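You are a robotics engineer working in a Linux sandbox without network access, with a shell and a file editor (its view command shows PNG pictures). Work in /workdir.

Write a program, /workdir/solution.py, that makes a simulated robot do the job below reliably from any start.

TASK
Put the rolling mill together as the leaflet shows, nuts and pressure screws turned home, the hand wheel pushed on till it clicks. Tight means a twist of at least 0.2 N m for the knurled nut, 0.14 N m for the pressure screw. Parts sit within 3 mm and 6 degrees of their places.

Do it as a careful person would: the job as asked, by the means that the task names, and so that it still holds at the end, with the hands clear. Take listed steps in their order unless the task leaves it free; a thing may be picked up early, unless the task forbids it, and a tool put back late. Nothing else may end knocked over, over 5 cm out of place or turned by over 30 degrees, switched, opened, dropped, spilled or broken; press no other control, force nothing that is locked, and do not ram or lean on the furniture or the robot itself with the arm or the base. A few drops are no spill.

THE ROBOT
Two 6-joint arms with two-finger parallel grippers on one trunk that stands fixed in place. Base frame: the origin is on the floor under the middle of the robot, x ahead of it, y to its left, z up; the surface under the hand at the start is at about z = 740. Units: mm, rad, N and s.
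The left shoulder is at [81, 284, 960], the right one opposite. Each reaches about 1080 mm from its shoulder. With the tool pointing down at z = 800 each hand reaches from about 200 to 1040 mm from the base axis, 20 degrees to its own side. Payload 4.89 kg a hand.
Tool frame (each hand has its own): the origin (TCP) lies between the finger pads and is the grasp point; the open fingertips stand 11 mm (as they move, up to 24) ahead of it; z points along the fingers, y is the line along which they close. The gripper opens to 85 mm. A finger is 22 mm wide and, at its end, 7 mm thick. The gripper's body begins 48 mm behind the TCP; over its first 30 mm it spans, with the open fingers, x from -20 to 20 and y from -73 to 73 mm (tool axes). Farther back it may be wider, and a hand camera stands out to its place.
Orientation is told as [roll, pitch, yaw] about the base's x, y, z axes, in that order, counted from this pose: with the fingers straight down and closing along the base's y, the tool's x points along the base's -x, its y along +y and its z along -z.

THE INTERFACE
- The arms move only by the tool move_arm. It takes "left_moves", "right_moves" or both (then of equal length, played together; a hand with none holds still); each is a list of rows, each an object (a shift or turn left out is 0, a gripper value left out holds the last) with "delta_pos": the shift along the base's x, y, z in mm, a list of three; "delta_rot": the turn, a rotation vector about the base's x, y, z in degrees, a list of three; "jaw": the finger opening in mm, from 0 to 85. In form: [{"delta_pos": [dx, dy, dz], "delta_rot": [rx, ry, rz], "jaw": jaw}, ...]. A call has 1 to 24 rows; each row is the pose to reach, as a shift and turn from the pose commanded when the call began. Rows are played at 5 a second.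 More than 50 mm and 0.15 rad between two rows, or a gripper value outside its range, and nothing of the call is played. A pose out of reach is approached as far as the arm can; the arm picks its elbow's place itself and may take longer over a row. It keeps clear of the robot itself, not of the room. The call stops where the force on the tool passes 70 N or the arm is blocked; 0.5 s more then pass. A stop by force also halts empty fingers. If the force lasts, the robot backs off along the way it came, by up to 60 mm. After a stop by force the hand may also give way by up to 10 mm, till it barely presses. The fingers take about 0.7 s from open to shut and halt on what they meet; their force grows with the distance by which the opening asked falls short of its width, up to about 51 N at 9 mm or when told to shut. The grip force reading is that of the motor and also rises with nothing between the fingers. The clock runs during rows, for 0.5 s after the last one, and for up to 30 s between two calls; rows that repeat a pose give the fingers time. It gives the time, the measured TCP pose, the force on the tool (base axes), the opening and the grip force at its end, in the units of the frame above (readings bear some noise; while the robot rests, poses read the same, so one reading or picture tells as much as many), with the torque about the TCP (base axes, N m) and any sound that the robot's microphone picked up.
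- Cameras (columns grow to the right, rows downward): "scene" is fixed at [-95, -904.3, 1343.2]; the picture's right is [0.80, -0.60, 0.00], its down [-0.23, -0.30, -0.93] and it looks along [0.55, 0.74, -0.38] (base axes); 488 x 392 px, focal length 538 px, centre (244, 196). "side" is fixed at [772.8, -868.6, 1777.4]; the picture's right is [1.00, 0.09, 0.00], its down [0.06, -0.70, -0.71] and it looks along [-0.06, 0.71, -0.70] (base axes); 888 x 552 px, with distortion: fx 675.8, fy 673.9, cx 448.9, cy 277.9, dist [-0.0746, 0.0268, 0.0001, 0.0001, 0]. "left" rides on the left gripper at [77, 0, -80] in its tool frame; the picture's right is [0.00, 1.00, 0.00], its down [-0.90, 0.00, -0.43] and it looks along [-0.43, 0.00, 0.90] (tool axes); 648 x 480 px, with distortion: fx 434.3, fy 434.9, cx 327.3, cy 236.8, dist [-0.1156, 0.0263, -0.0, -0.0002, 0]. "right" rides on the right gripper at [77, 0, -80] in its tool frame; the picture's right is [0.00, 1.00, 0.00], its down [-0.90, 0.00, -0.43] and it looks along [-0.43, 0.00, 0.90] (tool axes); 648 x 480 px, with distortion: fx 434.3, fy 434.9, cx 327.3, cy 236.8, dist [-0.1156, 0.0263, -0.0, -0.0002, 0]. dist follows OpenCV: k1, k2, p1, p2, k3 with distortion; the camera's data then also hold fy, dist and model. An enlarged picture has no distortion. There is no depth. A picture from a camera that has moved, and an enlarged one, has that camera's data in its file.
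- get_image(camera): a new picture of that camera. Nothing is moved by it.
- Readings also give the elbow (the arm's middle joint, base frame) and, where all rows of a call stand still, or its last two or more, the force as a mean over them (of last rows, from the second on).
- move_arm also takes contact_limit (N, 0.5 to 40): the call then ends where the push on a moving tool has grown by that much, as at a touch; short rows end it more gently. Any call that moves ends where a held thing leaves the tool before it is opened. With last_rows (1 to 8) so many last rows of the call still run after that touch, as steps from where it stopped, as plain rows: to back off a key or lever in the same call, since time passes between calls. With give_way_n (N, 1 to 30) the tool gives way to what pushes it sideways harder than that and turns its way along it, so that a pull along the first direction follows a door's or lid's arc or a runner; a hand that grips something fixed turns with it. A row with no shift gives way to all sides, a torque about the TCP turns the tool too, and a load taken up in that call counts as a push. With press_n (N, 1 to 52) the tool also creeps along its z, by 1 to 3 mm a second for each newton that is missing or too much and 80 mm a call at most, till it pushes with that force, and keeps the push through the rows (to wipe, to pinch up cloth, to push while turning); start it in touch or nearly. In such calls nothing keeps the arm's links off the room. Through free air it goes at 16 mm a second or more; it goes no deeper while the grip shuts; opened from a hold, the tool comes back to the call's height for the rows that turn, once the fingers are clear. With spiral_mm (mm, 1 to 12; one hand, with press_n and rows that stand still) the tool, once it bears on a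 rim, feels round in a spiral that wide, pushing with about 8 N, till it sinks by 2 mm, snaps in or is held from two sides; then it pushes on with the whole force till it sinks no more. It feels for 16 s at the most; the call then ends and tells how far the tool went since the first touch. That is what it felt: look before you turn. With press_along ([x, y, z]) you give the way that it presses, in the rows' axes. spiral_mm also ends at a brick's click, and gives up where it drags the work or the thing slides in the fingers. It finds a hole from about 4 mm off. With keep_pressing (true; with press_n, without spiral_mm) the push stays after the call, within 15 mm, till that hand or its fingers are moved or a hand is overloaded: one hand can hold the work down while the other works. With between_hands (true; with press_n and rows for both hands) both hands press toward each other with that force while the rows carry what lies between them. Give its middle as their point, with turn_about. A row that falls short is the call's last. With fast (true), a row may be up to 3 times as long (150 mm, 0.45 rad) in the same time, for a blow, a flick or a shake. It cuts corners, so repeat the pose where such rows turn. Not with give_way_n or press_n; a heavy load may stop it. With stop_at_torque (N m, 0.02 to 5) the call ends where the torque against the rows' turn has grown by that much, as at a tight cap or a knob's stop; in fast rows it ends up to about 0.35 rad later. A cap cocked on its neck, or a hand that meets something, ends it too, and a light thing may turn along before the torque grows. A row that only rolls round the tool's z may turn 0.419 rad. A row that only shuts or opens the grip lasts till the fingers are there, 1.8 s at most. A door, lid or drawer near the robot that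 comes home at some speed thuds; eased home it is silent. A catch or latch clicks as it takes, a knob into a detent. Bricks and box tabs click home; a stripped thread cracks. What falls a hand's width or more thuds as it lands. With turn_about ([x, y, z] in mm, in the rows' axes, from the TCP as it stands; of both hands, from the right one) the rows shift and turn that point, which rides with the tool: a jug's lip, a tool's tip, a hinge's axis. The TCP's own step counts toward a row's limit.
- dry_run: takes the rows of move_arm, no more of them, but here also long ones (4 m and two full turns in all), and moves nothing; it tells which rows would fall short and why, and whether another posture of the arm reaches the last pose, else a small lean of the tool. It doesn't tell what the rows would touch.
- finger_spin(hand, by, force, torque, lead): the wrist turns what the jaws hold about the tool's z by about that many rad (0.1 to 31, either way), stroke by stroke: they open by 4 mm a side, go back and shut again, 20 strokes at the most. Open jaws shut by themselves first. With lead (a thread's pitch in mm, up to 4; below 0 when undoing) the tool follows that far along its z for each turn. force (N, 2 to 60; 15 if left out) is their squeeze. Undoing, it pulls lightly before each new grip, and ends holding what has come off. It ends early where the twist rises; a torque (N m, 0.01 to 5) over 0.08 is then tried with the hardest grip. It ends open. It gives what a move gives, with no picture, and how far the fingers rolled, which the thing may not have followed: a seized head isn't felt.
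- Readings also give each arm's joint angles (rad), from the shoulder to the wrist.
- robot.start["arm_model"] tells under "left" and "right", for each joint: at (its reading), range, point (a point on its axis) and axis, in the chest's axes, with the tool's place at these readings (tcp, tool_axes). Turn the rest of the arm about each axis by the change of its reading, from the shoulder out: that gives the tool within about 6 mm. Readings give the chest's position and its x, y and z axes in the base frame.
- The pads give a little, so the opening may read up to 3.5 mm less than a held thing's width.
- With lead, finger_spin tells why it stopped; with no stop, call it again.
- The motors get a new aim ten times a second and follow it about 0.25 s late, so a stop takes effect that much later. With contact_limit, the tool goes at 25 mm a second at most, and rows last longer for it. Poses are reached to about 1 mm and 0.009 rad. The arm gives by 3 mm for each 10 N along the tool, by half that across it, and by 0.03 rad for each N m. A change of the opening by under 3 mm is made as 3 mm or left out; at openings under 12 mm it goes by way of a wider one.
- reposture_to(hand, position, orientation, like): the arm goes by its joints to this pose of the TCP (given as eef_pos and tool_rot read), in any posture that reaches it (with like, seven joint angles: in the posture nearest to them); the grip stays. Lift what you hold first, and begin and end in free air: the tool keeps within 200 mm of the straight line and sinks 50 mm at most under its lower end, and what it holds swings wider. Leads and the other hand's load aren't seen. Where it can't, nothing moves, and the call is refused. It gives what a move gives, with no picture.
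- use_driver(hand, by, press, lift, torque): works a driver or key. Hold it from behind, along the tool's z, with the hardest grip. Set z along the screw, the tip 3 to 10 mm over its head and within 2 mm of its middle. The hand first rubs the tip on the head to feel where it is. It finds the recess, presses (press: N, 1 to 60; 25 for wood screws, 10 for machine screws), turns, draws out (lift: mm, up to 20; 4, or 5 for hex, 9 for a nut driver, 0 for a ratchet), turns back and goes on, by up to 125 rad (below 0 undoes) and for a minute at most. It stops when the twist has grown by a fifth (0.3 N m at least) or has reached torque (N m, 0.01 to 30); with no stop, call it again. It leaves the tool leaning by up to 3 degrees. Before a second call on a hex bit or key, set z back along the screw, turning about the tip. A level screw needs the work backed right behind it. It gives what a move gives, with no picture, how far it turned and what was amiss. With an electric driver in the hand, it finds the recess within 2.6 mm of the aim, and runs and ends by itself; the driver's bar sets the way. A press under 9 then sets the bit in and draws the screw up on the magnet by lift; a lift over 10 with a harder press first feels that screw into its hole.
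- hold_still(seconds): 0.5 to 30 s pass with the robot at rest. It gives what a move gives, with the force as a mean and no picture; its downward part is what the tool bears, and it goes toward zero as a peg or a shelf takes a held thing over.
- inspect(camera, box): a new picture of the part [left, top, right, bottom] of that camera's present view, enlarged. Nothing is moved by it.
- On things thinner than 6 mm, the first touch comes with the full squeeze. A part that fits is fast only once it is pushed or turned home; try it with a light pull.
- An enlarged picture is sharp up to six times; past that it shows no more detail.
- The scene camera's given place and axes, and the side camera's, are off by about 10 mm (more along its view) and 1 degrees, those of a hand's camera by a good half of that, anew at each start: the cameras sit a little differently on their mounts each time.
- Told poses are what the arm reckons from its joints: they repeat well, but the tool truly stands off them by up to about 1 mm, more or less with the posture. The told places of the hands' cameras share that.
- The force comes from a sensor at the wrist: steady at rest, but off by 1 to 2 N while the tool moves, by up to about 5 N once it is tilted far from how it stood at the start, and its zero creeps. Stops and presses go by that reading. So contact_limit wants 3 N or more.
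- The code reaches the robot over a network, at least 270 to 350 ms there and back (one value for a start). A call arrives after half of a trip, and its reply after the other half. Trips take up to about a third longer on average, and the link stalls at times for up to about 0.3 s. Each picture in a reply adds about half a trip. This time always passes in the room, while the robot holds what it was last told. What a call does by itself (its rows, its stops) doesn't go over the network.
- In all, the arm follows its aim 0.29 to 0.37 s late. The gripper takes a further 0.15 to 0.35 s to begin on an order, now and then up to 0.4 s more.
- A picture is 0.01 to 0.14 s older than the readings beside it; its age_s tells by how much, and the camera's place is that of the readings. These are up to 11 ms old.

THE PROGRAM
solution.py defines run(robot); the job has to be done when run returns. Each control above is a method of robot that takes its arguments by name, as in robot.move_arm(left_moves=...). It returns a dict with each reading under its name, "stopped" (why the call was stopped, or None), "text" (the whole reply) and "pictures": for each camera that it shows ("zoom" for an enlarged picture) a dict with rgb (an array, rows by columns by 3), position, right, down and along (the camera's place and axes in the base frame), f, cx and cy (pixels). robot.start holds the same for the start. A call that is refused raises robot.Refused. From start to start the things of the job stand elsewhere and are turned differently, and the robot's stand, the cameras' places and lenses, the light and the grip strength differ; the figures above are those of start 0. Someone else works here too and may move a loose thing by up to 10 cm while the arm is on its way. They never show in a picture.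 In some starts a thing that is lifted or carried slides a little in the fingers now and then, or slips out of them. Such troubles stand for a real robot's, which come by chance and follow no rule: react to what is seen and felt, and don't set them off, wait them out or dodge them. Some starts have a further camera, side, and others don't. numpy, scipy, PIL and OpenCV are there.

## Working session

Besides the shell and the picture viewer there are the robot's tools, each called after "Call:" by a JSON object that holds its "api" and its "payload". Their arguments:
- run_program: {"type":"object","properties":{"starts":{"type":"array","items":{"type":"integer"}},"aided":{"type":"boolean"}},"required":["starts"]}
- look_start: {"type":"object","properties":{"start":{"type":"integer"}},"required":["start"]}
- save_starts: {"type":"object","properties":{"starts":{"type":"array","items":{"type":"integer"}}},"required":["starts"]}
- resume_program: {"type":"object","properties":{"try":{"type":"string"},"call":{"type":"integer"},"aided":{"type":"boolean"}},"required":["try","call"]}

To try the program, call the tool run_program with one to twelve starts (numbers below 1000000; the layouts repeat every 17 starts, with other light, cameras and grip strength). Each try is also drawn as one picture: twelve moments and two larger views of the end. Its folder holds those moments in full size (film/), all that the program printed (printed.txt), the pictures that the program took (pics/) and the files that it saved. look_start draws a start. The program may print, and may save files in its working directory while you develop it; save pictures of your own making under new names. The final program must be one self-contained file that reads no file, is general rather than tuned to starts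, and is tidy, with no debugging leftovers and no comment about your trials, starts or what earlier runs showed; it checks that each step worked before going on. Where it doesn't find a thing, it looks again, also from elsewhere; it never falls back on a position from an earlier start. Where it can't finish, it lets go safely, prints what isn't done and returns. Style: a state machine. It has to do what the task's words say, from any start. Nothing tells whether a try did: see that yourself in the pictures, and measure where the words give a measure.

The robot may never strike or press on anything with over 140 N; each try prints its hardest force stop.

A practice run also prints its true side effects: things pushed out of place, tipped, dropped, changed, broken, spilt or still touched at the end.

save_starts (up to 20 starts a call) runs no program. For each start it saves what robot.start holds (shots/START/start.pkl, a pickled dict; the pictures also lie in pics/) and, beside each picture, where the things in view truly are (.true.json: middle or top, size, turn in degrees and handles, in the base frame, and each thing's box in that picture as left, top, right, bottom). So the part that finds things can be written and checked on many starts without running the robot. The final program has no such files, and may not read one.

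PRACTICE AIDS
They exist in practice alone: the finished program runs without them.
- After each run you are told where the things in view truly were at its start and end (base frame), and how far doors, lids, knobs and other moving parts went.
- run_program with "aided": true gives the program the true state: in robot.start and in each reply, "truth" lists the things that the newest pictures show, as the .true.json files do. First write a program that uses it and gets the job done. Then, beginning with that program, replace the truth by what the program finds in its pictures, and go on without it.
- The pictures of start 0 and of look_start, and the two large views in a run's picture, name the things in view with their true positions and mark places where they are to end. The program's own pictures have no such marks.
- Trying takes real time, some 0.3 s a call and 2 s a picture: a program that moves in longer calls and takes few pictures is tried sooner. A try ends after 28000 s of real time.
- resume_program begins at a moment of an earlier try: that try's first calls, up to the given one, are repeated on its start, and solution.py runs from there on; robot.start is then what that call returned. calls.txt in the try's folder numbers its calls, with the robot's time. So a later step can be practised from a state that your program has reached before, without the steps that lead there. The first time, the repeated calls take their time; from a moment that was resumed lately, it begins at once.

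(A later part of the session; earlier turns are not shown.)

```bash
cd /workdir && cat src/e_bench.py src/f_search.py
```

```text
# ---------------------------------------------------------------- the bench and the ways across it


@dataclass(eq=False)
class Thing:
    kind: Kind
    place: np.ndarray
    loose: bool = True
    score: float = 1.0

    @property
    def centre(self):
        return apply(self.place, self.kind.shape.centre)

    def overlaps(self, other):
        inside = apply(inverse(other.place) @ self.place, self.kind.shape.core)
        return (other.kind.shape.distance(inside) < 0).mean() > 0.15

    def turned(self, yaw):
        """Its place after a turn about the upright through its middle."""
        return pose(*self.centre, yaw=yaw) @ shifted(self.place, -self.centre)


class Bench:
    """What is known to stand on and round the bench, and how much room that leaves the arms."""

    TRAVEL_HEIGHT = 140.0

    def __init__(self, frame_place, hands):
        self.frame = Thing(FRAME, frame_place, loose=False)
        self.things = [self.frame]
        self.hands = hands
        self.random = np.random.default_rng(0)

    @property
    def level(self):
        return self.frame.place[2, 3]

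    @contextlib.contextmanager
    def supposing(self, things):
        actual, self.things = self.things, things
        try:
            yield
        finally:
            self.things = actual

    def solids(self, but=()):
        return [(thing.kind.shape, thing.place) for thing in self.things if thing not in but]

    def room_round(self, shape, place, but=()):
        """The gap between a shape and everything but the table top."""
        others = [*self.solids(but), (ROOM, self.frame.place), (STAND, np.eye(4))]
        return min(shape.gap(place, *other) for other in others)

    def height(self, shape, place):
        return apply(place, shape.corners)[:, 2].min() - self.level

    def arm_room(self, hand, angles):
        centres, radii = (part[:-2] for part in hand.bulk(tuple(angles)))
        room = min(shape.nearest(apply(inverse(place), centres), radii)
                   for shape, place in [*self.solids(), (ROOM, self.frame.place), (TABLE, self.frame.place)])
        return min(room, STAND.nearest(centres[24:], radii[24:]))

    def other(self, hand):
        return next(one for one in self.hands if one is not hand)

    def room_from_other_arm(self, hand, angles, parked=False):
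        other = self.other(hand)
        centres, radii = hand.bulk(tuple(angles))
        others, other_radii = other.bulk(tuple(other.joints(other.parking) if parked else other.angles))
        return (np.linalg.norm(centres[:, None] - others, axis=2) - radii[:, None] - other_radii).min()

    def room(self, hand, angles, opening, load=None):
        """The least gap round a gripper and what it holds; round the arm's links a third of it will do."""
        tool = hand.chain(angles)[0]
        bodies = [(hand_shape(round(opening)), tool)] + ([(load.shape, tool @ load.place)] if load else [])
        return min(3 * self.arm_room(hand, angles), self.room_from_other_arm(hand, angles),
                   *(min(self.room_round(*body), self.height(*body)) for body in bodies))

    def lowest(self, tool, load):
        """The height over the table of a gripper and what it holds."""
        return min(self.height(hand_shape(30), tool), self.height(load.shape, tool @ load.place) if load else np.inf)

    def aloft(self, hand, tool, height, load):
        """Joint angles that lift the tool till it and its load are at a height, drawn in as far as that needs."""
        lifted, inward = raised(tool, max(height - self.lowest(tool, load), 0)), unit((hand.base - tool[:3, 3]) * (1, 1, 0))
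        postures = (hand.joints(shifted(lifted, pull * inward)) for pull in range(0, 200, 10))
        return next((angles for angles in postures if angles is not None), None)

    def route(self, hand, target, opening, load=None):
        """Poses that lead the tool to a target, clear of everything and well over the table, or None."""
        start, end = hand.angles, hand.joints(target)
        if end is None:
            return None
        ends = [(tool[:3, 3], self.room(hand, angles, opening, load), self.lowest(tool, load))
                for tool, angles in ((hand.tool, start), (target, end))]

        def free(angles):
            tool = hand.chain(angles)[0]
            gap = min(18, *(0.7 * room - 1 + 0.1 * np.linalg.norm(tool[:3, 3] - point) for point, room, _ in ends))
            floor = min(100, *(low - 15 + 0.5 * np.linalg.norm(tool[:2, 3] - point[:2]) for point, _, low in ends))
            return (tool[2, 2] < -0.2 and self.lowest(tool, load) > floor and hand.joints(tool) is not None
                    and self.room(hand, angles, opening, load) >= gap)

        def clear(stops):
            return all(angles is not None for angles in stops) and all(map(free, self.sweep(hand, stops)[:-1]))

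        plain = [[start, self.aloft(hand, hand.tool, height, load), self.aloft(hand, target, height, load), end]
                 for height in self.TRAVEL_HEIGHT + np.array([0, 50, 90, 140])]
        near = [[start, end]] if np.linalg.norm(difference(hand.tool, target)[:2]) < 50 else []
        stops = next(filter(clear, near + plain), None)
        if stops is None:
            stops = self.explore(hand, plain[1], free)
            if stops is None:
                return None
            stops = self.straighten(stops, clear)
        return [hand.chain(angles)[0] for angles in self.sweep(hand, stops, 1.0 if load else 1.25)]

    def explore(self, hand, plain, free):
        """Postures that join the ends of a blocked way, found by growing a tree of free ones from each; or None."""
        start, up, down, end = plain
        trees = [[[start]], [[end]]]
        low = np.maximum(np.minimum(start, end) - 0.7, hand.limits[:, 0])
        high = np.minimum(np.maximum(start, end) + 0.7, hand.limits[:, 1])

        def grow(tree, aim, most):
            branch = min(tree, key=lambda branch: np.linalg.norm((branch[-1] - aim) * (3, 3, 2.5, 1.5, 1.5, 0.7)))
            for angles in itertools.takewhile(free, self.sweep(hand, [branch[-1], aim])[:most]):
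                branch = [*branch, angles]
                tree.append(branch)
            return branch

        for tree, aim in zip(trees, (up, down)):
            if aim is not None:
                grow(tree, aim, None)
        for attempt in range(500):
            one, other = trees if attempt % 2 else trees[::-1]
            first = grow(one, self.random.uniform(low, high), 6)
            second = grow(other, first[-1], None)
            if np.allclose(first[-1], second[-1]):
                return first + second[-2::-1] if attempt % 2 else second + first[-2::-1]
        return None

    @staticmethod
    def straighten(stops, clear):
        """Leave out the stops that a straight way can pass by."""
        kept = [0]
        while kept[-1] < len(stops) - 1:
            here = kept[-1]
            kept.append(next((there for there in range(len(stops) - 1, here + 1, -2)
                              if clear([stops[here], stops[there]])), here + 1))
        return [stops[index] for index in kept]

    @staticmethod
    def sweep(hand, stops, pace=1.0):
        """Postures along straight lines in joint space, so far apart that one row of a move reaches the next."""
        postures = []
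        for start, end in zip(stops, stops[1:]):
            shares = np.linspace(0, 1, 9)
            tools = [hand.chain(start + share * (end - start))[0] for share in shares]
            steps = np.array([difference(*pair) for pair in zip(tools, tools[1:])])
            lengths = np.maximum(np.linalg.norm(steps[:, :3], axis=1) / 34, np.linalg.norm(steps[:, 3:], axis=1) / 5.8)
            lengths = np.r_[0, np.cumsum(lengths)] / pace
            if lengths[-1] > 0.01:
                marks = np.linspace(0, lengths[-1], int(lengths[-1]) + 2)[1:]
                postures += [start + share * (end - start) for share in np.interp(marks, lengths, shares)]
        return postures or [stops[-1]]

    def viewpoints(self, hand, point, distance, elevation, bearing_angle, but=()):
        """Poses of the tool from which its camera sees a point, those nearest to a wished direction first."""
        blockers = [*self.solids(but), (LEAFLET, self.frame.place)]
        changes = sorted(itertools.product(range(-48, 49, 8), range(-180, 180, 15), (0, 0.25, -0.2)),
                         key=lambda change: abs(change[0]) + 0.5 * abs(change[1]) + 80 * abs(change[2]))
        for rise, swing, stretch in changes:
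            if not 30 <= elevation + rise <= 90:
                continue
            camera = (pose(*point, yaw=bearing_angle + swing) @ pose(pitch=90 + elevation + rise)
                      @ pose(z=-distance * (1 + stretch), yaw=90))
            tool = camera @ inverse(TOLD_MOUNT)
            angles = hand.joints(tool)
            if angles is None or self.height(hand_shape(85), tool) < 45:
                continue
            if min(self.arm_room(hand, angles), self.room_round(hand_shape(85), tool), self.room_from_other_arm(hand, angles)) < 18:
                continue
            if not any(shape.hides(apply(inverse(place), [point]), apply(inverse(place), camera[:3, 3]))[0]
                       for shape, place in blockers):
                yield tool


# ---------------------------------------------------------------- finding things


def with_contents(holder):
    """A holder and what comes in it, as one shape."""
    prisms = [prism.placed(place) for kind, place in holder.contents for prism in kind.shape.prisms]
    return Shape([*holder.shape.prisms, *prisms], spacing=2.5)


LOOKS = {kind: with_contents(kind) if kind.contents else kind.shape for kind in [FRAME, *HOLDERS, *PARTS]}


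def best_shift(picture, shape, place, shifts, painted=None, blockers=None):
    """Of many shifts of a shape, the one with most of its edges (and its colour) in the picture: score and place."""
    into = inverse(picture.camera)
    if blockers is None:
        index, normals = picture.facing_edges(shape, into @ place)
    else:
        index, _, normals = picture.outline(shape, into @ place, blockers)
    if len(index) < 12:
        return 0.0, place
    count = 90
    chosen = np.linspace(0, len(index) - 1, count).astype(int)
    bins = np.round(np.arctan2(*normals[chosen].T[::-1]) / np.pi * DIRECTIONS).astype(int) % DIRECTIONS
    points = apply(into @ place, np.vstack([shape.points[index[chosen]], shape.core[:30]])).astype(np.float32)
    x, y = picture.bent(*(points.T[:, None] + (into[:3, :3] @ shifts.T).astype(np.float32)[:, :, None]))
    rows, columns = picture.rgb.shape[:2]
    inside = (x > 0) & (x < columns - 1) & (y > 0) & (y < rows - 1)
    at = ((y + 0.5).astype(np.int32) * columns + (x + 0.5).astype(np.int32)) * inside
    scores = (picture.edge_maps.take(at[:, :count] + bins * rows * columns) * inside[:, :count]).mean(1)
    if painted is not None:
        scores *= (painted.take(at[:, count:]) * inside[:, count:]).mean(1)
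    best = np.argmax(scores)
    return scores[best], shifted(place, shifts[best])


def grid(first, second, reach, stride):
    """Shifts within a disc in the plane of two directions."""
    steps = np.arange(-(reach // stride), reach // stride + 1) * stride
    return np.array([a * first + b * second for a in steps for b in steps if np.hypot(a, b) <= reach])


def lying_poses(kind, rest):
    """A kind on one of its resting faces, turned in all ways that look different."""
    if kind.spin is not None and abs(rest[2, :3] @ kind.spin) > 0.99:
        return [rest]
    span = 360 / sum((rest @ twin @ inverse(rest))[2, 2] > 0.9999 for twin in kind.twins)
    count = int(span / min(12.0, 280 / LOOKS[kind].radius)) + 1
    return [pose(yaw=yaw) @ rest for yaw in np.linspace(0, span, count, endpoint=False)]


def guesses(picture, kind, rest, region, level):
    """The likeliest places of a thing that lies on the table with its middle in a region of the picture."""
    shape = LOOKS[kind]
    rows, columns = np.nonzero(grown(region, 2))
    stride = max(2, int(np.sqrt(len(rows) / 500)) + 1)
    keep = (rows % stride == 0) & (columns % stride == 0)
    if not keep.any():
        return []
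    spots = picture.on_level(np.c_[columns[keep], rows[keep]], level + apply(rest, shape.centre)[2])
    middle = np.median(spots, 0)
    places = [shifted(turned, middle - apply(turned, shape.centre)) for turned in lying_poses(kind, rest)]
    if min(picture.silhouette(shape, place).sum() for place in places[::len(places) // 3 + 1]) > 2.5 * region.sum():
        return []
    painted = cv2.GaussianBlur(np.isin(picture.paints, kind.colours).astype(np.float32), (0, 0), 1.5)
    found = [best_shift(picture, shape, place, spots - middle, painted) for place in places]
    return sorted(found, key=lambda pair: -pair[0])[:3]


LYING = (5, 5, 0.6, 0.3, 0.3, 8)
UNSURE = (8, 8, 8, 1, 1, 5)


def settle(picture, shape, place, spread=LYING, reaches=(4, 3, 2, 1.2, 0.7), blockers=(), axes=np.eye(4)):
    """Fit the place of a thing to a picture. Returns it and the share of its edges that show there."""
    pivot = axes.copy()
    pivot[:3, 3] = apply(place, shape.centre)
    camera, local = inverse(picture.camera) @ pivot, inverse(pivot) @ place
    x, support, _ = fit_edges([(picture, shape, blockers)], lambda x: [camera @ twist(x) @ local], spread, reaches)
    return pivot @ twist(x) @ local, support[0]


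SURE = 0.5


class Sighting:
    """Judges guesses at what a picture shows, given the things that are already accounted for."""

    def __init__(self, picture, level, things=(), backdrop=None):
        self.picture, self.level = picture, level
        self.backdrop = masked(picture, picture.blockers, 3) | (False if backdrop is None else backdrop)
        self.masks = {}
        for thing in things:
            self.account_for(thing)

    def account_for(self, thing):
        self.masks[thing] = self.picture.silhouette(thing.kind.shape, thing.place, 4)

    def explained(self, but=None):
        return np.any([self.backdrop, *(mask for thing, mask in self.masks.items() if thing is not but)], 0)

    def blockers(self, but=None):
        return [(thing.kind.shape, thing.place) for thing, mask in self.masks.items() if thing is not but and mask.any()]

    def colour_match(self, kind, place, but=None):
        """The share of a thing that should show at a place, and the share of that which has its colour."""
        points = apply(inverse(self.picture.camera) @ place, LOOKS[kind].core)
        shown = self.picture.shows(points, self.blockers(but))
        if not shown.any():
            return 0.0, 0.0
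        x, y = np.round(self.picture.pixels(points[shown])).astype(int).T
        return shown.mean(), np.isin(self.picture.paints[y, x], kind.colours).mean()

    def right_way_round(self, kind, place, but):
        """The place of a thing, or one of its rivals if the thing's own hue fills that outline clearly better."""
        shown, hues = ~self.explained(but), self.picture.tints[..., :2]
        covered = self.picture.silhouette(kind.shape, place) & shown
        if covered.sum() < 200:
            return place
        own = np.median(hues[covered], 0)
        votes = np.sign(hues @ own - 0.45 * own @ own) * shown
        best, most = place, votes[covered].sum()
        for turn in kind.rivals:
            count = votes[self.picture.silhouette(kind.shape, place @ turn)].sum()
            if count > most + 0.025 * covered.sum():
                best, most = place @ turn, count
        return best

    def judge(self, kind, place, spread=LYING, but=None):
        """The thing fitted near a place, with a score from 0 to 1 for how well it explains the picture there."""
        place, support = settle(self.picture, LOOKS[kind], place, spread, blockers=self.blockers(but))
        if kind.rivals and spread is LYING:
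            place = self.right_way_round(kind, place, but)
            place, support = settle(self.picture, LOOKS[kind], place, spread, blockers=self.blockers(but))
        shown, match = self.colour_match(kind, place, but)
        covered = self.picture.silhouette(LOOKS[kind], place)
        ring = grown(covered, 6) & ~grown(covered, 3)
        spill = (np.isin(self.picture.paints, kind.colours) & ~self.explained(but))[ring].sum() / max(ring.sum(), 1)
        return Thing(kind, place, score=support * min(1.0, 1.1 * match) * (1 - 0.8 * spill) * min(1.0, 0.35 + shown))

    def identify(self, kinds, patch, upright=False, spread=LYING):
        """The thing that best explains a patch of the picture, or None."""
        rough = []
        for kind in kinds:
            painted = patch & np.isin(self.picture.paints, kind.colours)
            rests = kind.rests if kind.stand is None else [kind.stand, *kind.rests]
            for rest in rests[:1] if upright else rests:
                if painted.sum() > 0.15 * patch.sum():
                    found = guesses(self.picture, kind, rest, painted, self.level)
                    rough += [(score, kind, place) for score, place in found]
        rough.sort(key=lambda entry: -entry[0])
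        things = [self.judge(kind, place, spread) for score, kind, place in rough[:8] if score > 0.6 * rough[0][0]]
        return max(things, key=lambda thing: thing.score, default=None)

    def discover(self, kinds, upright):
        """Things of these kinds among what is not accounted for, and the spots that stay unexplained."""
        eye = self.picture.camera[:3, 3]
        least = 200 * (self.picture.focal[0] / max(eye[2] - self.level, 150)) ** 2 * 0.6
        queue = patches((self.picture.paints != GREEN) & ~self.explained(), least)
        found, spots = [], []
        while queue:
            patch = queue.pop(0)
            thing = self.identify(kinds, patch, upright)
            if thing is None or thing.score < SURE or any(thing.overlaps(other) for other in self.masks):
                spots.append(self.picture.on_level(np.argwhere(patch).mean(0)[::-1], self.level + 10)[0])
                continue
            new = [Thing(kind, thing.place @ place, score=thing.score) for kind, place in thing.kind.contents]
            thing.loose = not new
            for one in [thing, *new]:
                self.account_for(one)
                found.append(one)
            queue += [rest for rest in patches(patch & ~self.explained(), least) if rest.sum() < 0.9 * patch.sum()]
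        return found, spots


def patches(mask, least):
    """The connected parts of a mask that have at least so many pixels, the largest first."""
    count, labels, stats, _ = cv2.connectedComponentsWithStats(grown(grown(mask, -2), 2).astype(np.uint8))
    order = 1 + np.argsort(-stats[1:count, cv2.CC_STAT_AREA])
    return [labels == label for label in order if stats[label, cv2.CC_STAT_AREA] >= least]


def masked(picture, solids, margin):
    mask = np.zeros(picture.rgb.shape[:2], bool)
    for shape, place in solids:
        mask |= picture.silhouette(shape, place)
    return grown(mask, margin)


def blue_patch(pictures, level):
    """The middle of the largest blue patch in any of the pictures, or None."""
    found = [(patch.sum(), picture.on_level(np.argwhere(patch).mean(0)[::-1], level + 50)[0] - 50 * Z)
             for picture in pictures for patch in patches(picture.paints == BLUE, 2500)]
    return max(found, key=lambda pair: pair[0])[1] if found else None


def find_frame(picture, spot):
    """The mill's frame near a spot on the table, in a picture of a camera that is not calibrated yet."""
    found = [best_shift(picture, FRAME.shape, shifted(turned, spot), grid(X, Y, 54, 3))
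             for turned in lying_poses(FRAME, pose())]
    found.sort(key=lambda pair: -pair[0])
    sighting = Sighting(picture, spot[2])
    return max((sighting.judge(FRAME, place, UNSURE) for _, place in found[:6]), key=lambda thing: thing.score)


def calibrate(hand, views, place):
    """Find how a hand's camera sits, from (picture, opening) views of the frame and of its own fingers.

    Returns the mount, the frame's place, and the least shares of frame and finger edges that fit.
    """
    pictures = [picture for picture, _ in views]
    sightings = []
    for picture in pictures:
        near = best_shift(picture, FRAME.shape, place, grid(X, Y, 26, 2), blockers=())[1]
        sightings.append(inverse(picture.camera) @ settle(picture, FRAME.shape, near, UNSURE, (6, 5, 4, 3, 2, 1))[0])

    def standing(x):
        return moved(place, np.r_[x[:3], 0, 0, x[3]])

    def disagreement(x):
        gaps = [difference(picture.camera @ twist(x[4:]) @ seen, standing(x)) * (1, 1, 0.5, 4, 4, 4)
                for picture, seen in zip(pictures, sightings)]
        return np.concatenate([*gaps, x / (50, 50, 10, 20, 8, 8, 8, 1, 1, 1)])

    x = least_squares(disagreement, np.zeros(10), loss="soft_l1").x
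    place, rough = standing(x), hand.mount @ twist(x[4:])

    def mounted(x):
        lens = np.array([[1 + x[6], 0, x[7], 0], [0, 1 + x[6], x[8], 0], [0, 0, 1, 0], [0, 0, 0, 1]])
        return rough @ twist(x[:6]) @ lens

    pads = [np.diag([1, side, 1, 1.0]) @ pose(0, opening / 2, fingertip(opening))
            for _, opening in views for side in (1, -1)]
    sights = []
    for picture in pictures:
        picture.mount = rough
        bare = copy.copy(picture)
        bare.blockers = []
        sights = [*sights, (bare, PAD, ()), (bare, PAD, ())]
    sights += [(picture, FRAME.shape, ()) for picture in pictures]

    def places(x):
        back, errors = inverse(mounted(x[4:13])), x[13:].reshape(-1, 6)
        return [back @ pad for pad in pads] + [back @ inverse(picture.tool @ twist(error)) @ standing(x)
                                               for picture, error in zip(pictures, errors)]

    spread = [2, 2, 2, 0.5, 2, 2, 3, 0.4, 0.4, 0.4, 0.01, 0.004, 0.004] + [0.4, 0.4, 0.4, 0.05, 0.05, 0.05] * len(views)
    x, support, _ = fit_edges(sights, places, spread, (2.5, 2, 1.5, 1, 0.7, 0.5, 0.4))
    return mounted(x[4:13]), standing(x), np.median(support[len(pads):]), np.median(support[:len(pads)])
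```

```bash
cd /workdir && cat src/g_plan.py src/h_crew.py
```

```text
# ---------------------------------------------------------------- planning

# The tool's pose and opening for taking a thing, and the angle by which the closing fingers turn it.
Pick = namedtuple("Pick", "cost tool opening skew")
# The tool's pose with the part in its seat, the part's turn and lean there, and how far before that it is let go.
Seating = namedtuple("Seating", "cost tool turn drop")
# `goal` is a place on the table, or None for the seat in the mill.
Plan = namedtuple("Plan", "hand thing grip pick goal")

STAND_OFF = 60.0


def effort(tool, angles):
    """How unhandy a posture is: a tilted tool, a stretched arm, a wrist near the end of its turn."""
    return (angle_between(tool[:3, 2], -Z) / 12 + 6 * max(0.0, 0.6 - angles[2]) + 0.2 * abs(angles[5])
            + 2 * max(0.0, abs(angles[5]) - 2.5))


@functools.cache
def clears_own_part(kind, grip):
    return hand_shape(round(grip.width + 6)).gap(grip.tool, kind.shape, np.eye(4)) > 1.5


@functools.cache
def usable_rests(kind, grip):
    """The resting faces on which a part can be taken or put down with a grip, on a bare table."""
    if not clears_own_part(kind, grip):
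        return set()
    corners = hand_shape(round(grip.width)).corners
    return {index for index, rest in enumerate(kind.rests) for tool in (rest @ twin @ grip.tool for twin in kind.twins)
            if tool[2, 2] < -0.45 and apply(tool, corners)[:, 2].min() > 2}


class Planner:
    """Chooses the arm and the grip for a step, with a stop on the table where no single grip will do.

    whim: how much chance weighs in the choice, so that a step that went wrong is tried in another way.
    """

    def __init__(self, bench, step, whim=0.0):
        self.bench, self.step, self.whim = bench, step, whim
        self.way = bench.frame.place[:3, :3] @ step.way
        self.seatings = {}

    def handiest(self, hand, options, appraise):
        """The cheapest of (tool, detail) options, as (cost, tool, detail, result), or None.

        appraise(tool, detail) gives a further cost and a result, or None where the option won't do.
        """
        reachable = [(effort(tool, angles) + self.whim * self.bench.random.random(), tool, detail)
                     for tool, detail in options if tool[2, 2] < -0.3 and (angles := hand.joints(tool)) is not None]
        best = None
        for cost, tool, detail in sorted(reachable, key=lambda option: option[0]):
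            if best is not None and cost >= best[0] - 0.2:
                break
            found = appraise(tool, detail)
            if found is not None and (best is None or cost + found[0] < best[0]):
                best = cost + found[0], tool, detail, found[1]
        return best

    def room(self, hand, tools, opening, margin, but=()):
        """The least gap round the gripper over some poses; None if that is too small or the arm can't take them."""
        least = FAR
        for tool in tools:
            angles = hand.joints(tool)
            if angles is None or self.bench.arm_room(hand, angles) < 3 * margin:
                return None
            least = min(least, self.bench.room_round(hand_shape(round(opening)), tool, but),
                        self.bench.room_from_other_arm(hand, angles, parked=True) - 20)
            if least < margin:
                return None
        return least

    def pick(self, hand, thing, grip, skew=0, margin=3.0, twins=None):
        """The best way to take a thing with a grip, or None."""
        shape, slant = thing.kind.shape, np.radians(abs(skew))
        opening = min(85, round(grip.width / np.cos(slant) + 36 * np.tan(slant) + 8 + 2 * margin))
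        turned = thing.turned(skew)

        def appraise(tool, _):
            if self.bench.height(hand_shape(round(grip.width)), tool) < 0.65 * margin:
                return None
            if skew and hand_shape(opening).gap(tool, shape, thing.place) < 2:
                return None
            ways = [tool, tool @ pose(z=-STAND_OFF), tool @ pose(z=-20), raised(tool, 40)]
            room = self.room(hand, ways, opening, margin, [thing])
            return None if room is None else (0.3 * max(0.0, 8 - room), None)

        if not clears_own_part(thing.kind, grip) or skew and self.bench.room_round(shape, turned, [thing]) < 2:
            return None
        best = self.handiest(hand, [(turned @ twin @ grip.tool, None) for twin in twins or thing.kind.twins], appraise)
        return best and Pick(best[0], best[1], opening, skew)

    def push(self, thing):
        """The hand and the pick with which the fingertips can best push a thing into its seat, or None."""
        options = [(hand, pick) for hand in self.bench.hands for push in thing.kind.pushes
                   if (pick := self.pick(hand, thing, push, margin=1.0))]
        return min(options, key=lambda option: option[1].cost, default=None)

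    def seating(self, hand, held, width, margin=1.8):
        """The best way to bring a part, held at a place in the tool's frame, to its seat, or None."""
        step, seat = self.step, self.bench.frame.place @ self.step.seat

        def appraise(tool, _):
            backs = np.linspace(step.slack, step.entry + 10, int(step.entry / 20) + 2)
            ways = [shifted(tool, -back * self.way) for back in backs] + [step.leaving(tool)]
            room = self.room(hand, ways, width + 8, margin)
            if room is None:
                return None
            drop = step.slack
            while drop > 0 and self.room(hand, [shifted(tool, (1 - drop) * self.way)], width + 8, margin):
                drop -= 1
            return 0.3 * max(0.0, 8 - room) + 0.1 * drop, drop

        side = inverse(seat)[:3, :3] @ unit(np.cross(Z, hand.base - seat[:3, 3]))
        for lean in (0, 1, 2, 3, 4) if step.thread else (0,):
            tipped = pose(z=step.rim) @ twist(np.r_[0, 0, 0, lean * side]) @ pose(z=-step.rim)
            options = [(seat @ tipped @ twin @ inverse(held), tipped @ twin) for twin in step.kind.twins]
            best = self.handiest(hand, options, appraise)
            if best:
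                return Seating(best[0] + 3 * lean, *best[1:])
        return None

    def seating_for(self, hand, grip):
        """The seating for a grip. A threaded part may be set in with any grip, and gripped anew to be turned."""
        if (hand, grip) not in self.seatings:
            fit = (grip.firm or self.step.thread) and clears_own_part(self.step.kind, grip)
            self.seatings[hand, grip] = self.seating(hand, inverse(grip.tool), grip.width) if fit else None
        return self.seatings[hand, grip]

    def direct(self, things, **leeway):
        """The cheapest plan that takes one of the things straight to its seat, or None."""
        best, least = None, np.inf
        for grip, hand, thing in itertools.product(self.step.kind.grips, self.bench.hands, things):
            if grip.cost >= least - 0.5:
                break
            seating = self.seating_for(hand, grip)
            pick = seating and grip.cost + seating.cost < least - 0.3 and self.pick(hand, thing, grip, **leeway)
            if pick and grip.cost + seating.cost + pick.cost < least:
                best, least = Plan(hand, thing, grip, pick, None), grip.cost + seating.cost + pick.cost
        return best

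    def regrips(self):
        """For each resting face, how many stops on the table it takes till a grip can fit the part."""
        kind, needed = self.step.kind, {}
        for grip in kind.grips:
            rests = usable_rests(kind, grip) - set(needed)
            if rests and any(self.seating_for(hand, grip) for hand in self.bench.hands):
                needed.update(dict.fromkeys(rests, 0))
        for count in (1, 2, 3):
            known = set(needed)
            for grip in kind.grips:
                if usable_rests(kind, grip) & known:
                    needed.update(dict.fromkeys(usable_rests(kind, grip) - known, count))
        return needed

    def free_spots(self, hand, thing):
        """Bare spots on the table, the best for a hand to work at first."""
        radius = thing.kind.shape.radius + 22
        clearing = Shape([cylinder(radius, 1, 60, count=10)], spacing=10)
        spots = apply(self.bench.frame.place, [(x, y, 0) for x in np.linspace(radius - 235, 160, 9)
                                               for y in range(-480, 421, 30)])
        shared = np.array([560, hand.sign * 90, self.bench.level])
        for spot in sorted(spots, key=lambda spot: np.linalg.norm(spot - shared)):
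            place = pose(*spot)
            if (self.bench.room_round(clearing, place) > 0
                    and FRAME.shape.gap(self.bench.frame.place, clearing, place) > 15):
                yield spot

    def set_down(self, hand, thing, grip, rest, final):
        """A place on the table, on a resting face, where a hand can leave a thing that it holds, or None."""
        others = [other for other in self.bench.things if other is not thing]

        def appraise(_, place):
            there = Thing(thing.kind, place)
            with self.bench.supposing([*others, there]):
                fine = self.pick(hand, there, grip, twins=[pose()]) and (not final or self.direct([there]))
            return (0, None) if fine else None

        upright = min((rest @ twin for twin in thing.kind.twins), key=lambda place: (place @ grip.tool)[2, 2])
        for spot in itertools.islice(self.free_spots(hand, thing), 0, 30, 3):
            places = [pose(*spot, yaw=yaw) @ upright for yaw in range(0, 360, 15)]
            best = self.handiest(hand, [(place @ grip.tool, place) for place in places], appraise)
            if best:
                return best[2]
        return None

    def relay(self, things, **leeway):
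        """A plan that brings one of the things nearer to a pose from which it can be fitted, or None."""
        kind = self.step.kind
        for count in sorted(set(self.regrips.values())):
            for grip, hand, thing in itertools.product(kind.grips, self.bench.hands, things):
                rests = [index for index in usable_rests(kind, grip) if self.regrips.get(index) == count]
                pick = rests and self.pick(hand, thing, grip, **leeway)
                for index in rests if pick else ():
                    goal = self.set_down(hand, thing, grip, kind.rests[index], count == 0)
                    if goal is not None:
                        return Plan(hand, thing, grip, pick, goal)
        return None

    def put_aside(self, hand, thing, grip):
        """Any free place on the table for a thing that a hand holds, or None. What comes in a holder stays there."""
        rests = sorted(usable_rests(thing.kind, grip)) if thing.kind.stand is None else ()
        goals = (self.set_down(hand, thing, grip, thing.kind.rests[index], False) for index in rests)
        return next((goal for goal in goals if goal is not None), None)

    def make_room(self, things):
        """A plan that takes a loose neighbour away from one of the things, or None."""
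        for thing, other in itertools.product(things, self.bench.things):
            gap = thing.kind.shape.gap(thing.place, other.kind.shape, other.place)
            if other.loose and other not in things and gap < FAR:
                for grip, hand in itertools.product(other.kind.grips, self.bench.hands):
                    pick = self.pick(hand, other, grip)
                    goal = self.put_aside(hand, other, grip) if pick else None
                    if goal is not None:
                        return Plan(hand, other, grip, pick, goal)
        return None

    def plans(self, things):
        """Plans, or None in their place, from the roomiest to the tightest."""
        yield self.direct(things)
        yield self.relay(things)
        for skew in (15, -15, 28, -28, 40, -40):
            yield self.relay(things, skew=skew)
        yield self.make_room(things)
        yield self.direct(things, margin=1.0)
        yield self.relay(things, margin=1.0)

    def plan(self, things):
        return next(filter(None, self.plans(things)), None)

    def turning(self):
        """The hand, the grip and the seating with which a threaded part can best be turned, or None."""
        options = [(hand, grip, seating) for hand in self.bench.hands for grip in self.step.kind.grips
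                   if grip.firm and (seating := self.seating_for(hand, grip))]
        return min(options, key=lambda option: option[2].cost, default=None)




# ---------------------------------------------------------------- moving about and looking

# Spots, in the frame's coordinates, round which the cameras see all of the bench.
SURVEY = [(-120, 420, 0), (130, 420, 0), (130, 200, 0), (-130, 200, 0),
          (-130, -40, 0), (130, -40, 0), (130, -350, 0), (-120, -350, 0)]
FRAME_PLAY = (1.2, 1.2, 1.2, 0.12, 0.12, 0.2)
# A part that is seen so near to its seat, in mm, is home.
HOME = 2.2


class Hold:
    """A part in the fingers, as the hand's camera sees it. `place` is in the tool's frame."""

    SLIDE = (3, 0.5, 3, 1, 5, 2)

    def __init__(self, hand, shape, places):
        """Begin with a part that is gripped but still rests, near one of some places."""
        self.hand, self.shape, self.width = hand, shape, hand.opening
        picture = hand.look()
        place, support = max((settle(picture, shape, place) for place in places), key=lambda pair: pair[1])
        self.place = inverse(picture.tool) @ (place if support > 0.35 else places[0])
        self.misfit = inverse(self.place) @ self.fit(picture, self.place)[0]
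        note("held", support, difference(places[0], place), difference(self.place, self.place @ self.misfit))

    @property
    def lasts(self):
        return abs(self.hand.opening - self.width) < 4

    def fit(self, picture, place):
        found, support = settle(picture, self.shape, picture.tool @ place, self.SLIDE, (3, 2, 1.2, 0.7, 0.5),
                                axes=picture.tool)
        return inverse(picture.tool) @ found, support

    def follow(self, picture):
        """Note how the part has slid. Returns how much, in mm or degrees."""
        expected = self.place @ self.misfit
        seen, support = self.fit(picture, expected)
        shifts = grid(picture.tool[:3, 0], picture.tool[:3, 2], 14, 1)
        pad = fingertip(self.width) - 8
        swung = [picture.tool @ pose(z=pad, pitch=angle) @ pose(z=-pad) @ expected for angle in range(-24, 25, 6)]
        rough = sorted((best_shift(picture, self.shape, place, shifts, blockers=()) for place in swung),
                       key=lambda pair: -pair[0])
        for _, place in rough[:3]:
            other, other_support = self.fit(picture, inverse(picture.tool) @ place)
            if other_support > support + 0.06:
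                seen, support = other, other_support
        change = difference(expected, seen)
        slide = max(np.linalg.norm(change[:3]), 0.6 * np.linalg.norm(change[3:]))
        note("hold", support, change)
        if support < 0.35 or slide < 0.7:
            return 0.0
        self.place = seen @ inverse(self.misfit)
        return slide


class Crew:
    """Both arms as they move over the bench and keep its map up to date."""

    def __init__(self, hands, bench):
        self.hands, self.bench = hands, bench

    def drive(self, hand, target, jaw=None, load=None):
        """Take a clear way to a pose. Returns whether there was one."""
        cramped = jaw is not None and jaw > hand.opening + 3 and self.bench.room(hand, hand.angles, jaw) < 8
        path = self.bench.route(hand, target, hand.opening if cramped else max(jaw or 0, hand.opening), load)
        if path is None:
            return False
        stop = hand.follow(path, jaw=None if cramped else jaw)
        if stop:
            raise Trouble(f"the {hand.side} arm was stopped on its way: {stop}")
        if cramped:
            hand.set_jaw(jaw)
        return True

    def park(self, hand):
        if np.linalg.norm(difference(hand.tool, hand.parking)) > 10 and not self.drive(hand, hand.parking):
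            raise Trouble(f"the {hand.side} arm has no clear way back")

    def travel(self, hand, target, jaw=None, load=None):
        self.park(self.bench.other(hand))
        if not self.drive(hand, target, jaw, load):
            raise Trouble(f"the {hand.side} arm has no clear way")

    def view(self, hand, point, distance, elevation, bearing_angle, jaw=85, but=()):
        """A picture of a point from about the wished direction, or None."""
        self.park(self.bench.other(hand))
        for tool in itertools.islice(self.bench.viewpoints(hand, point, distance, elevation, bearing_angle, but), 8):
            if self.drive(hand, tool, jaw):
                return hand.look()
        return None

    def nearer_first(self, point):
        return sorted(self.hands, key=lambda hand: np.linalg.norm(point - hand.base - hand.sign * 60 * Y))

    def glance(self, point, distance, elevation=64, bearing_angle=0, but=()):
        """A picture of a point from either hand, or None."""
        pictures = (self.view(hand, point, distance, elevation, bearing_angle, but=but) for hand in self.nearer_first(point))
        return next((picture for picture in pictures if picture), None)

    def examine(self, kind, place, hand):
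        """Pictures of a thing, first from where most of it shows, with a given hand if that can be done."""
        centre, shape, solids = apply(place, kind.shape.centre), kind.shape, self.bench.solids()

        def shown(direction):
            eye = apply(pose(*centre, yaw=direction[1]) @ pose(pitch=90 + direction[0]), -250 * Z)
            points = apply(place, shape.points[shape.visible(apply(inverse(place), eye))])
            hidden = [other.hides(apply(inverse(at), points), apply(inverse(at), eye)) for other, at in solids]
            return 1 - np.any(hidden, 0).mean() - abs(direction[1]) / 900

        directions = sorted(itertools.product((56, 44), range(-100, 101, 25)), key=shown, reverse=True)
        while directions:
            best = directions[0]
            directions = [direction for direction in directions if abs(direction[1] - best[1]) > 40]
            picture = (self.view(hand, centre, 230, *best, but=self.bench.things)
                       or self.glance(centre, 260, *best, self.bench.things))
            if picture:
                yield picture

    def frame_in(self, picture, part):
        """The frame's place as one picture shows it, which is free of the arm's own small errors there."""
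        frame = self.bench.frame
        blockers = [*self.bench.solids([frame]), part]
        place, support = settle(picture, FRAME.shape, frame.place, FRAME_PLAY, (2.5, 1.5, 1, 0.7), blockers)
        return place if support > 0.3 else frame.place

    def find_in_seat(self, step, hand):
        """How far short of its seat a part that is not on the map stands, or None where it is not seen there."""
        kind, best = step.kind, (0.0, None)
        spread = np.r_[0.4 + 3 * np.abs(step.way), 1, 1, 8 if step.thread else 1]
        for picture in itertools.islice(self.examine(kind, self.bench.frame.place @ step.seat, hand), 3):
            frame = self.frame_in(picture, (kind.shape, self.bench.frame.place @ step.seat))
            sighting, seat, way = self.sighting(picture), frame @ step.seat, frame[:3, :3] @ step.way
            for back in np.arange(0, step.rim + 1, 4):
                for yaw in (0, 12, 24) if kind is SCREW else (0,):
                    seen = sighting.judge(kind, shifted(seat, -back * way) @ pose(yaw=yaw), spread)
                    best = max(best, (seen.score, difference(seen.place, seat)[:3] @ way), key=lambda pair: pair[0])
                if best[0] > 0.65 and abs(best[1]) < HOME:
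                    break
            note("seat", *best)
            if best[0] > 0.45 and abs(best[1]) < HOME:
                break
        return best[1] if best[0] > 0.36 else None

    def sighting(self, picture):
        frame = self.bench.frame.place
        top = picture.silhouette(GREEN_TOP, frame) & ~picture.silhouette(LEAFLET, frame, 4)
        return Sighting(picture, self.bench.level, self.bench.things, ~top)

    def refresh(self, picture, kinds, upright=True):
        """Drop what a picture shows to be gone and add what is new. Returns the spots that stay unexplained."""
        sighting = self.sighting(picture)
        for thing in [thing for thing in self.bench.things if thing.loose]:
            shown, match = sighting.colour_match(thing.kind, thing.place, thing)
            if shown < 0.6:
                continue
            seen = sighting.judge(thing.kind, thing.place, but=thing)
            if seen.score > SURE and (seen.score > thing.score - 0.1 or thing.kind.rivals):
                thing.place, thing.score = seen.place, seen.score
                sighting.account_for(thing)
            elif seen.score < 0.3 and match < 0.55:
                self.bench.things.remove(thing)
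                del sighting.masks[thing]
        found, spots = sighting.discover(kinds, upright)
        self.bench.things += found
        return spots
```

View /workdir/runs/021_start17/film.png

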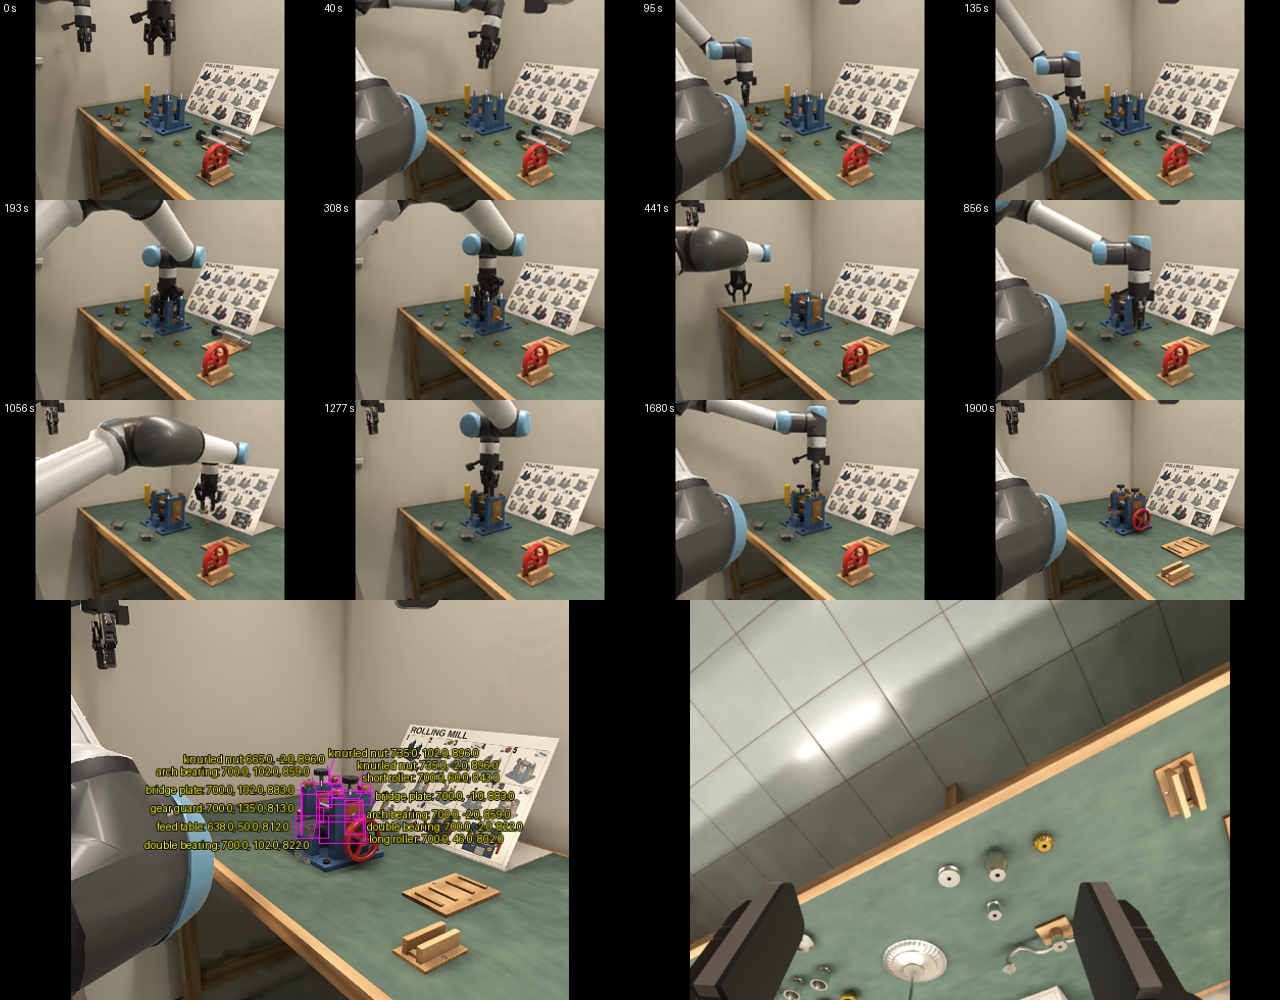

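```bash
cd /workdir && ls runs/021_start17 | head -5; ls runs/021_start17/film; grep -n "^==\|^plan\|^!!\|^seat\|^short" runs/021_start18/log.txt | tail -60 | cut -c1-170
```

```text
calls.txt
film
film.png
log.txt
p000.pkl
00_0s.png
01_40s.png
02_95s.png
03_135s.png
04_193s.png
05_308s.png
06_441s.png
07_856s.png
08_1056s.png
09_1277s.png
10_1680s.png
11_1900s.png
512:== verify step 11 knurled nut cpu 30
515:seat 0.57 8.27
518:seat 0.8 8.27
521:seat 0.8 8.27
522:== regrip step 11 knurled nut cpu 31
523:!! Setback: the left arm has no clear way
524:== recover step 11 knurled nut cpu 31
525:== verify step 11 knurled nut cpu 31
528:seat 0.57 8.53
531:seat 0.79 8.44
534:seat 0.79 8.44
535:== regrip step 11 knurled nut cpu 31
536:!! Setback: the left arm has no clear way
537:== recover step 11 knurled nut cpu 31
538:== verify step 11 knurled nut cpu 31
541:seat 0.56 8.48
544:seat 0.78 8.49
547:seat 0.79 8.85
548:== regrip step 11 knurled nut cpu 32
549:!! Setback: the left arm has no clear way
550:== recover step 11 knurled nut cpu 32
551:== verify step 11 knurled nut cpu 32
554:seat 0.57 8.5
557:seat 0.79 8.58
560:seat 0.79 8.58
561:== regrip step 11 knurled nut cpu 32
562:!! Setback: the left arm has no clear way
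563:== recover step 11 knurled nut cpu 32
564:== verify step 11 knurled nut cpu 32
567:seat 0.56 8.81
570:seat 0.76 8.61
573:seat 0.78 8.87
574:== regrip step 11 knurled nut cpu 33
575:!! Setback: the left arm has no clear way
576:== recover step 11 knurled nut cpu 33
577:== verify step 11 knurled nut cpu 33
580:seat 0.57 8.43
583:seat 0.81 8.44
586:seat 0.81 8.44
587:== regrip step 11 knurled nut cpu 34
588:!! Setback: the left arm has no clear way
589:== recover step 11 knurled nut cpu 34
590:== verify step 11 knurled nut cpu 34
593:seat 0.56 8.8
596:seat 0.8 8.51
599:seat 0.8 8.51
600:== regrip step 11 knurled nut cpu 34
601:!! Setback: the left arm has no clear way
602:== recover step 11 knurled nut cpu 34
603:== verify step 11 knurled nut cpu 34
606:seat 0.57 8.63
609:seat 0.8 8.28
612:seat 0.8 8.28
613:== regrip step 11 knurled nut cpu 35
614:!! Setback: the left arm has no clear way
615:== recover step 11 knurled nut cpu 35
616:== verify step 11 knurled nut cpu 35
617:== give_up step 11 knurled nut cpu 35
618:== finish step 11 knurled nut cpu 35
620:!! Not done: knurled nut, knurled nut, knurled nut, pressure screw, pressure screw, feed table, feed table, gear guard, hand wheel
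```

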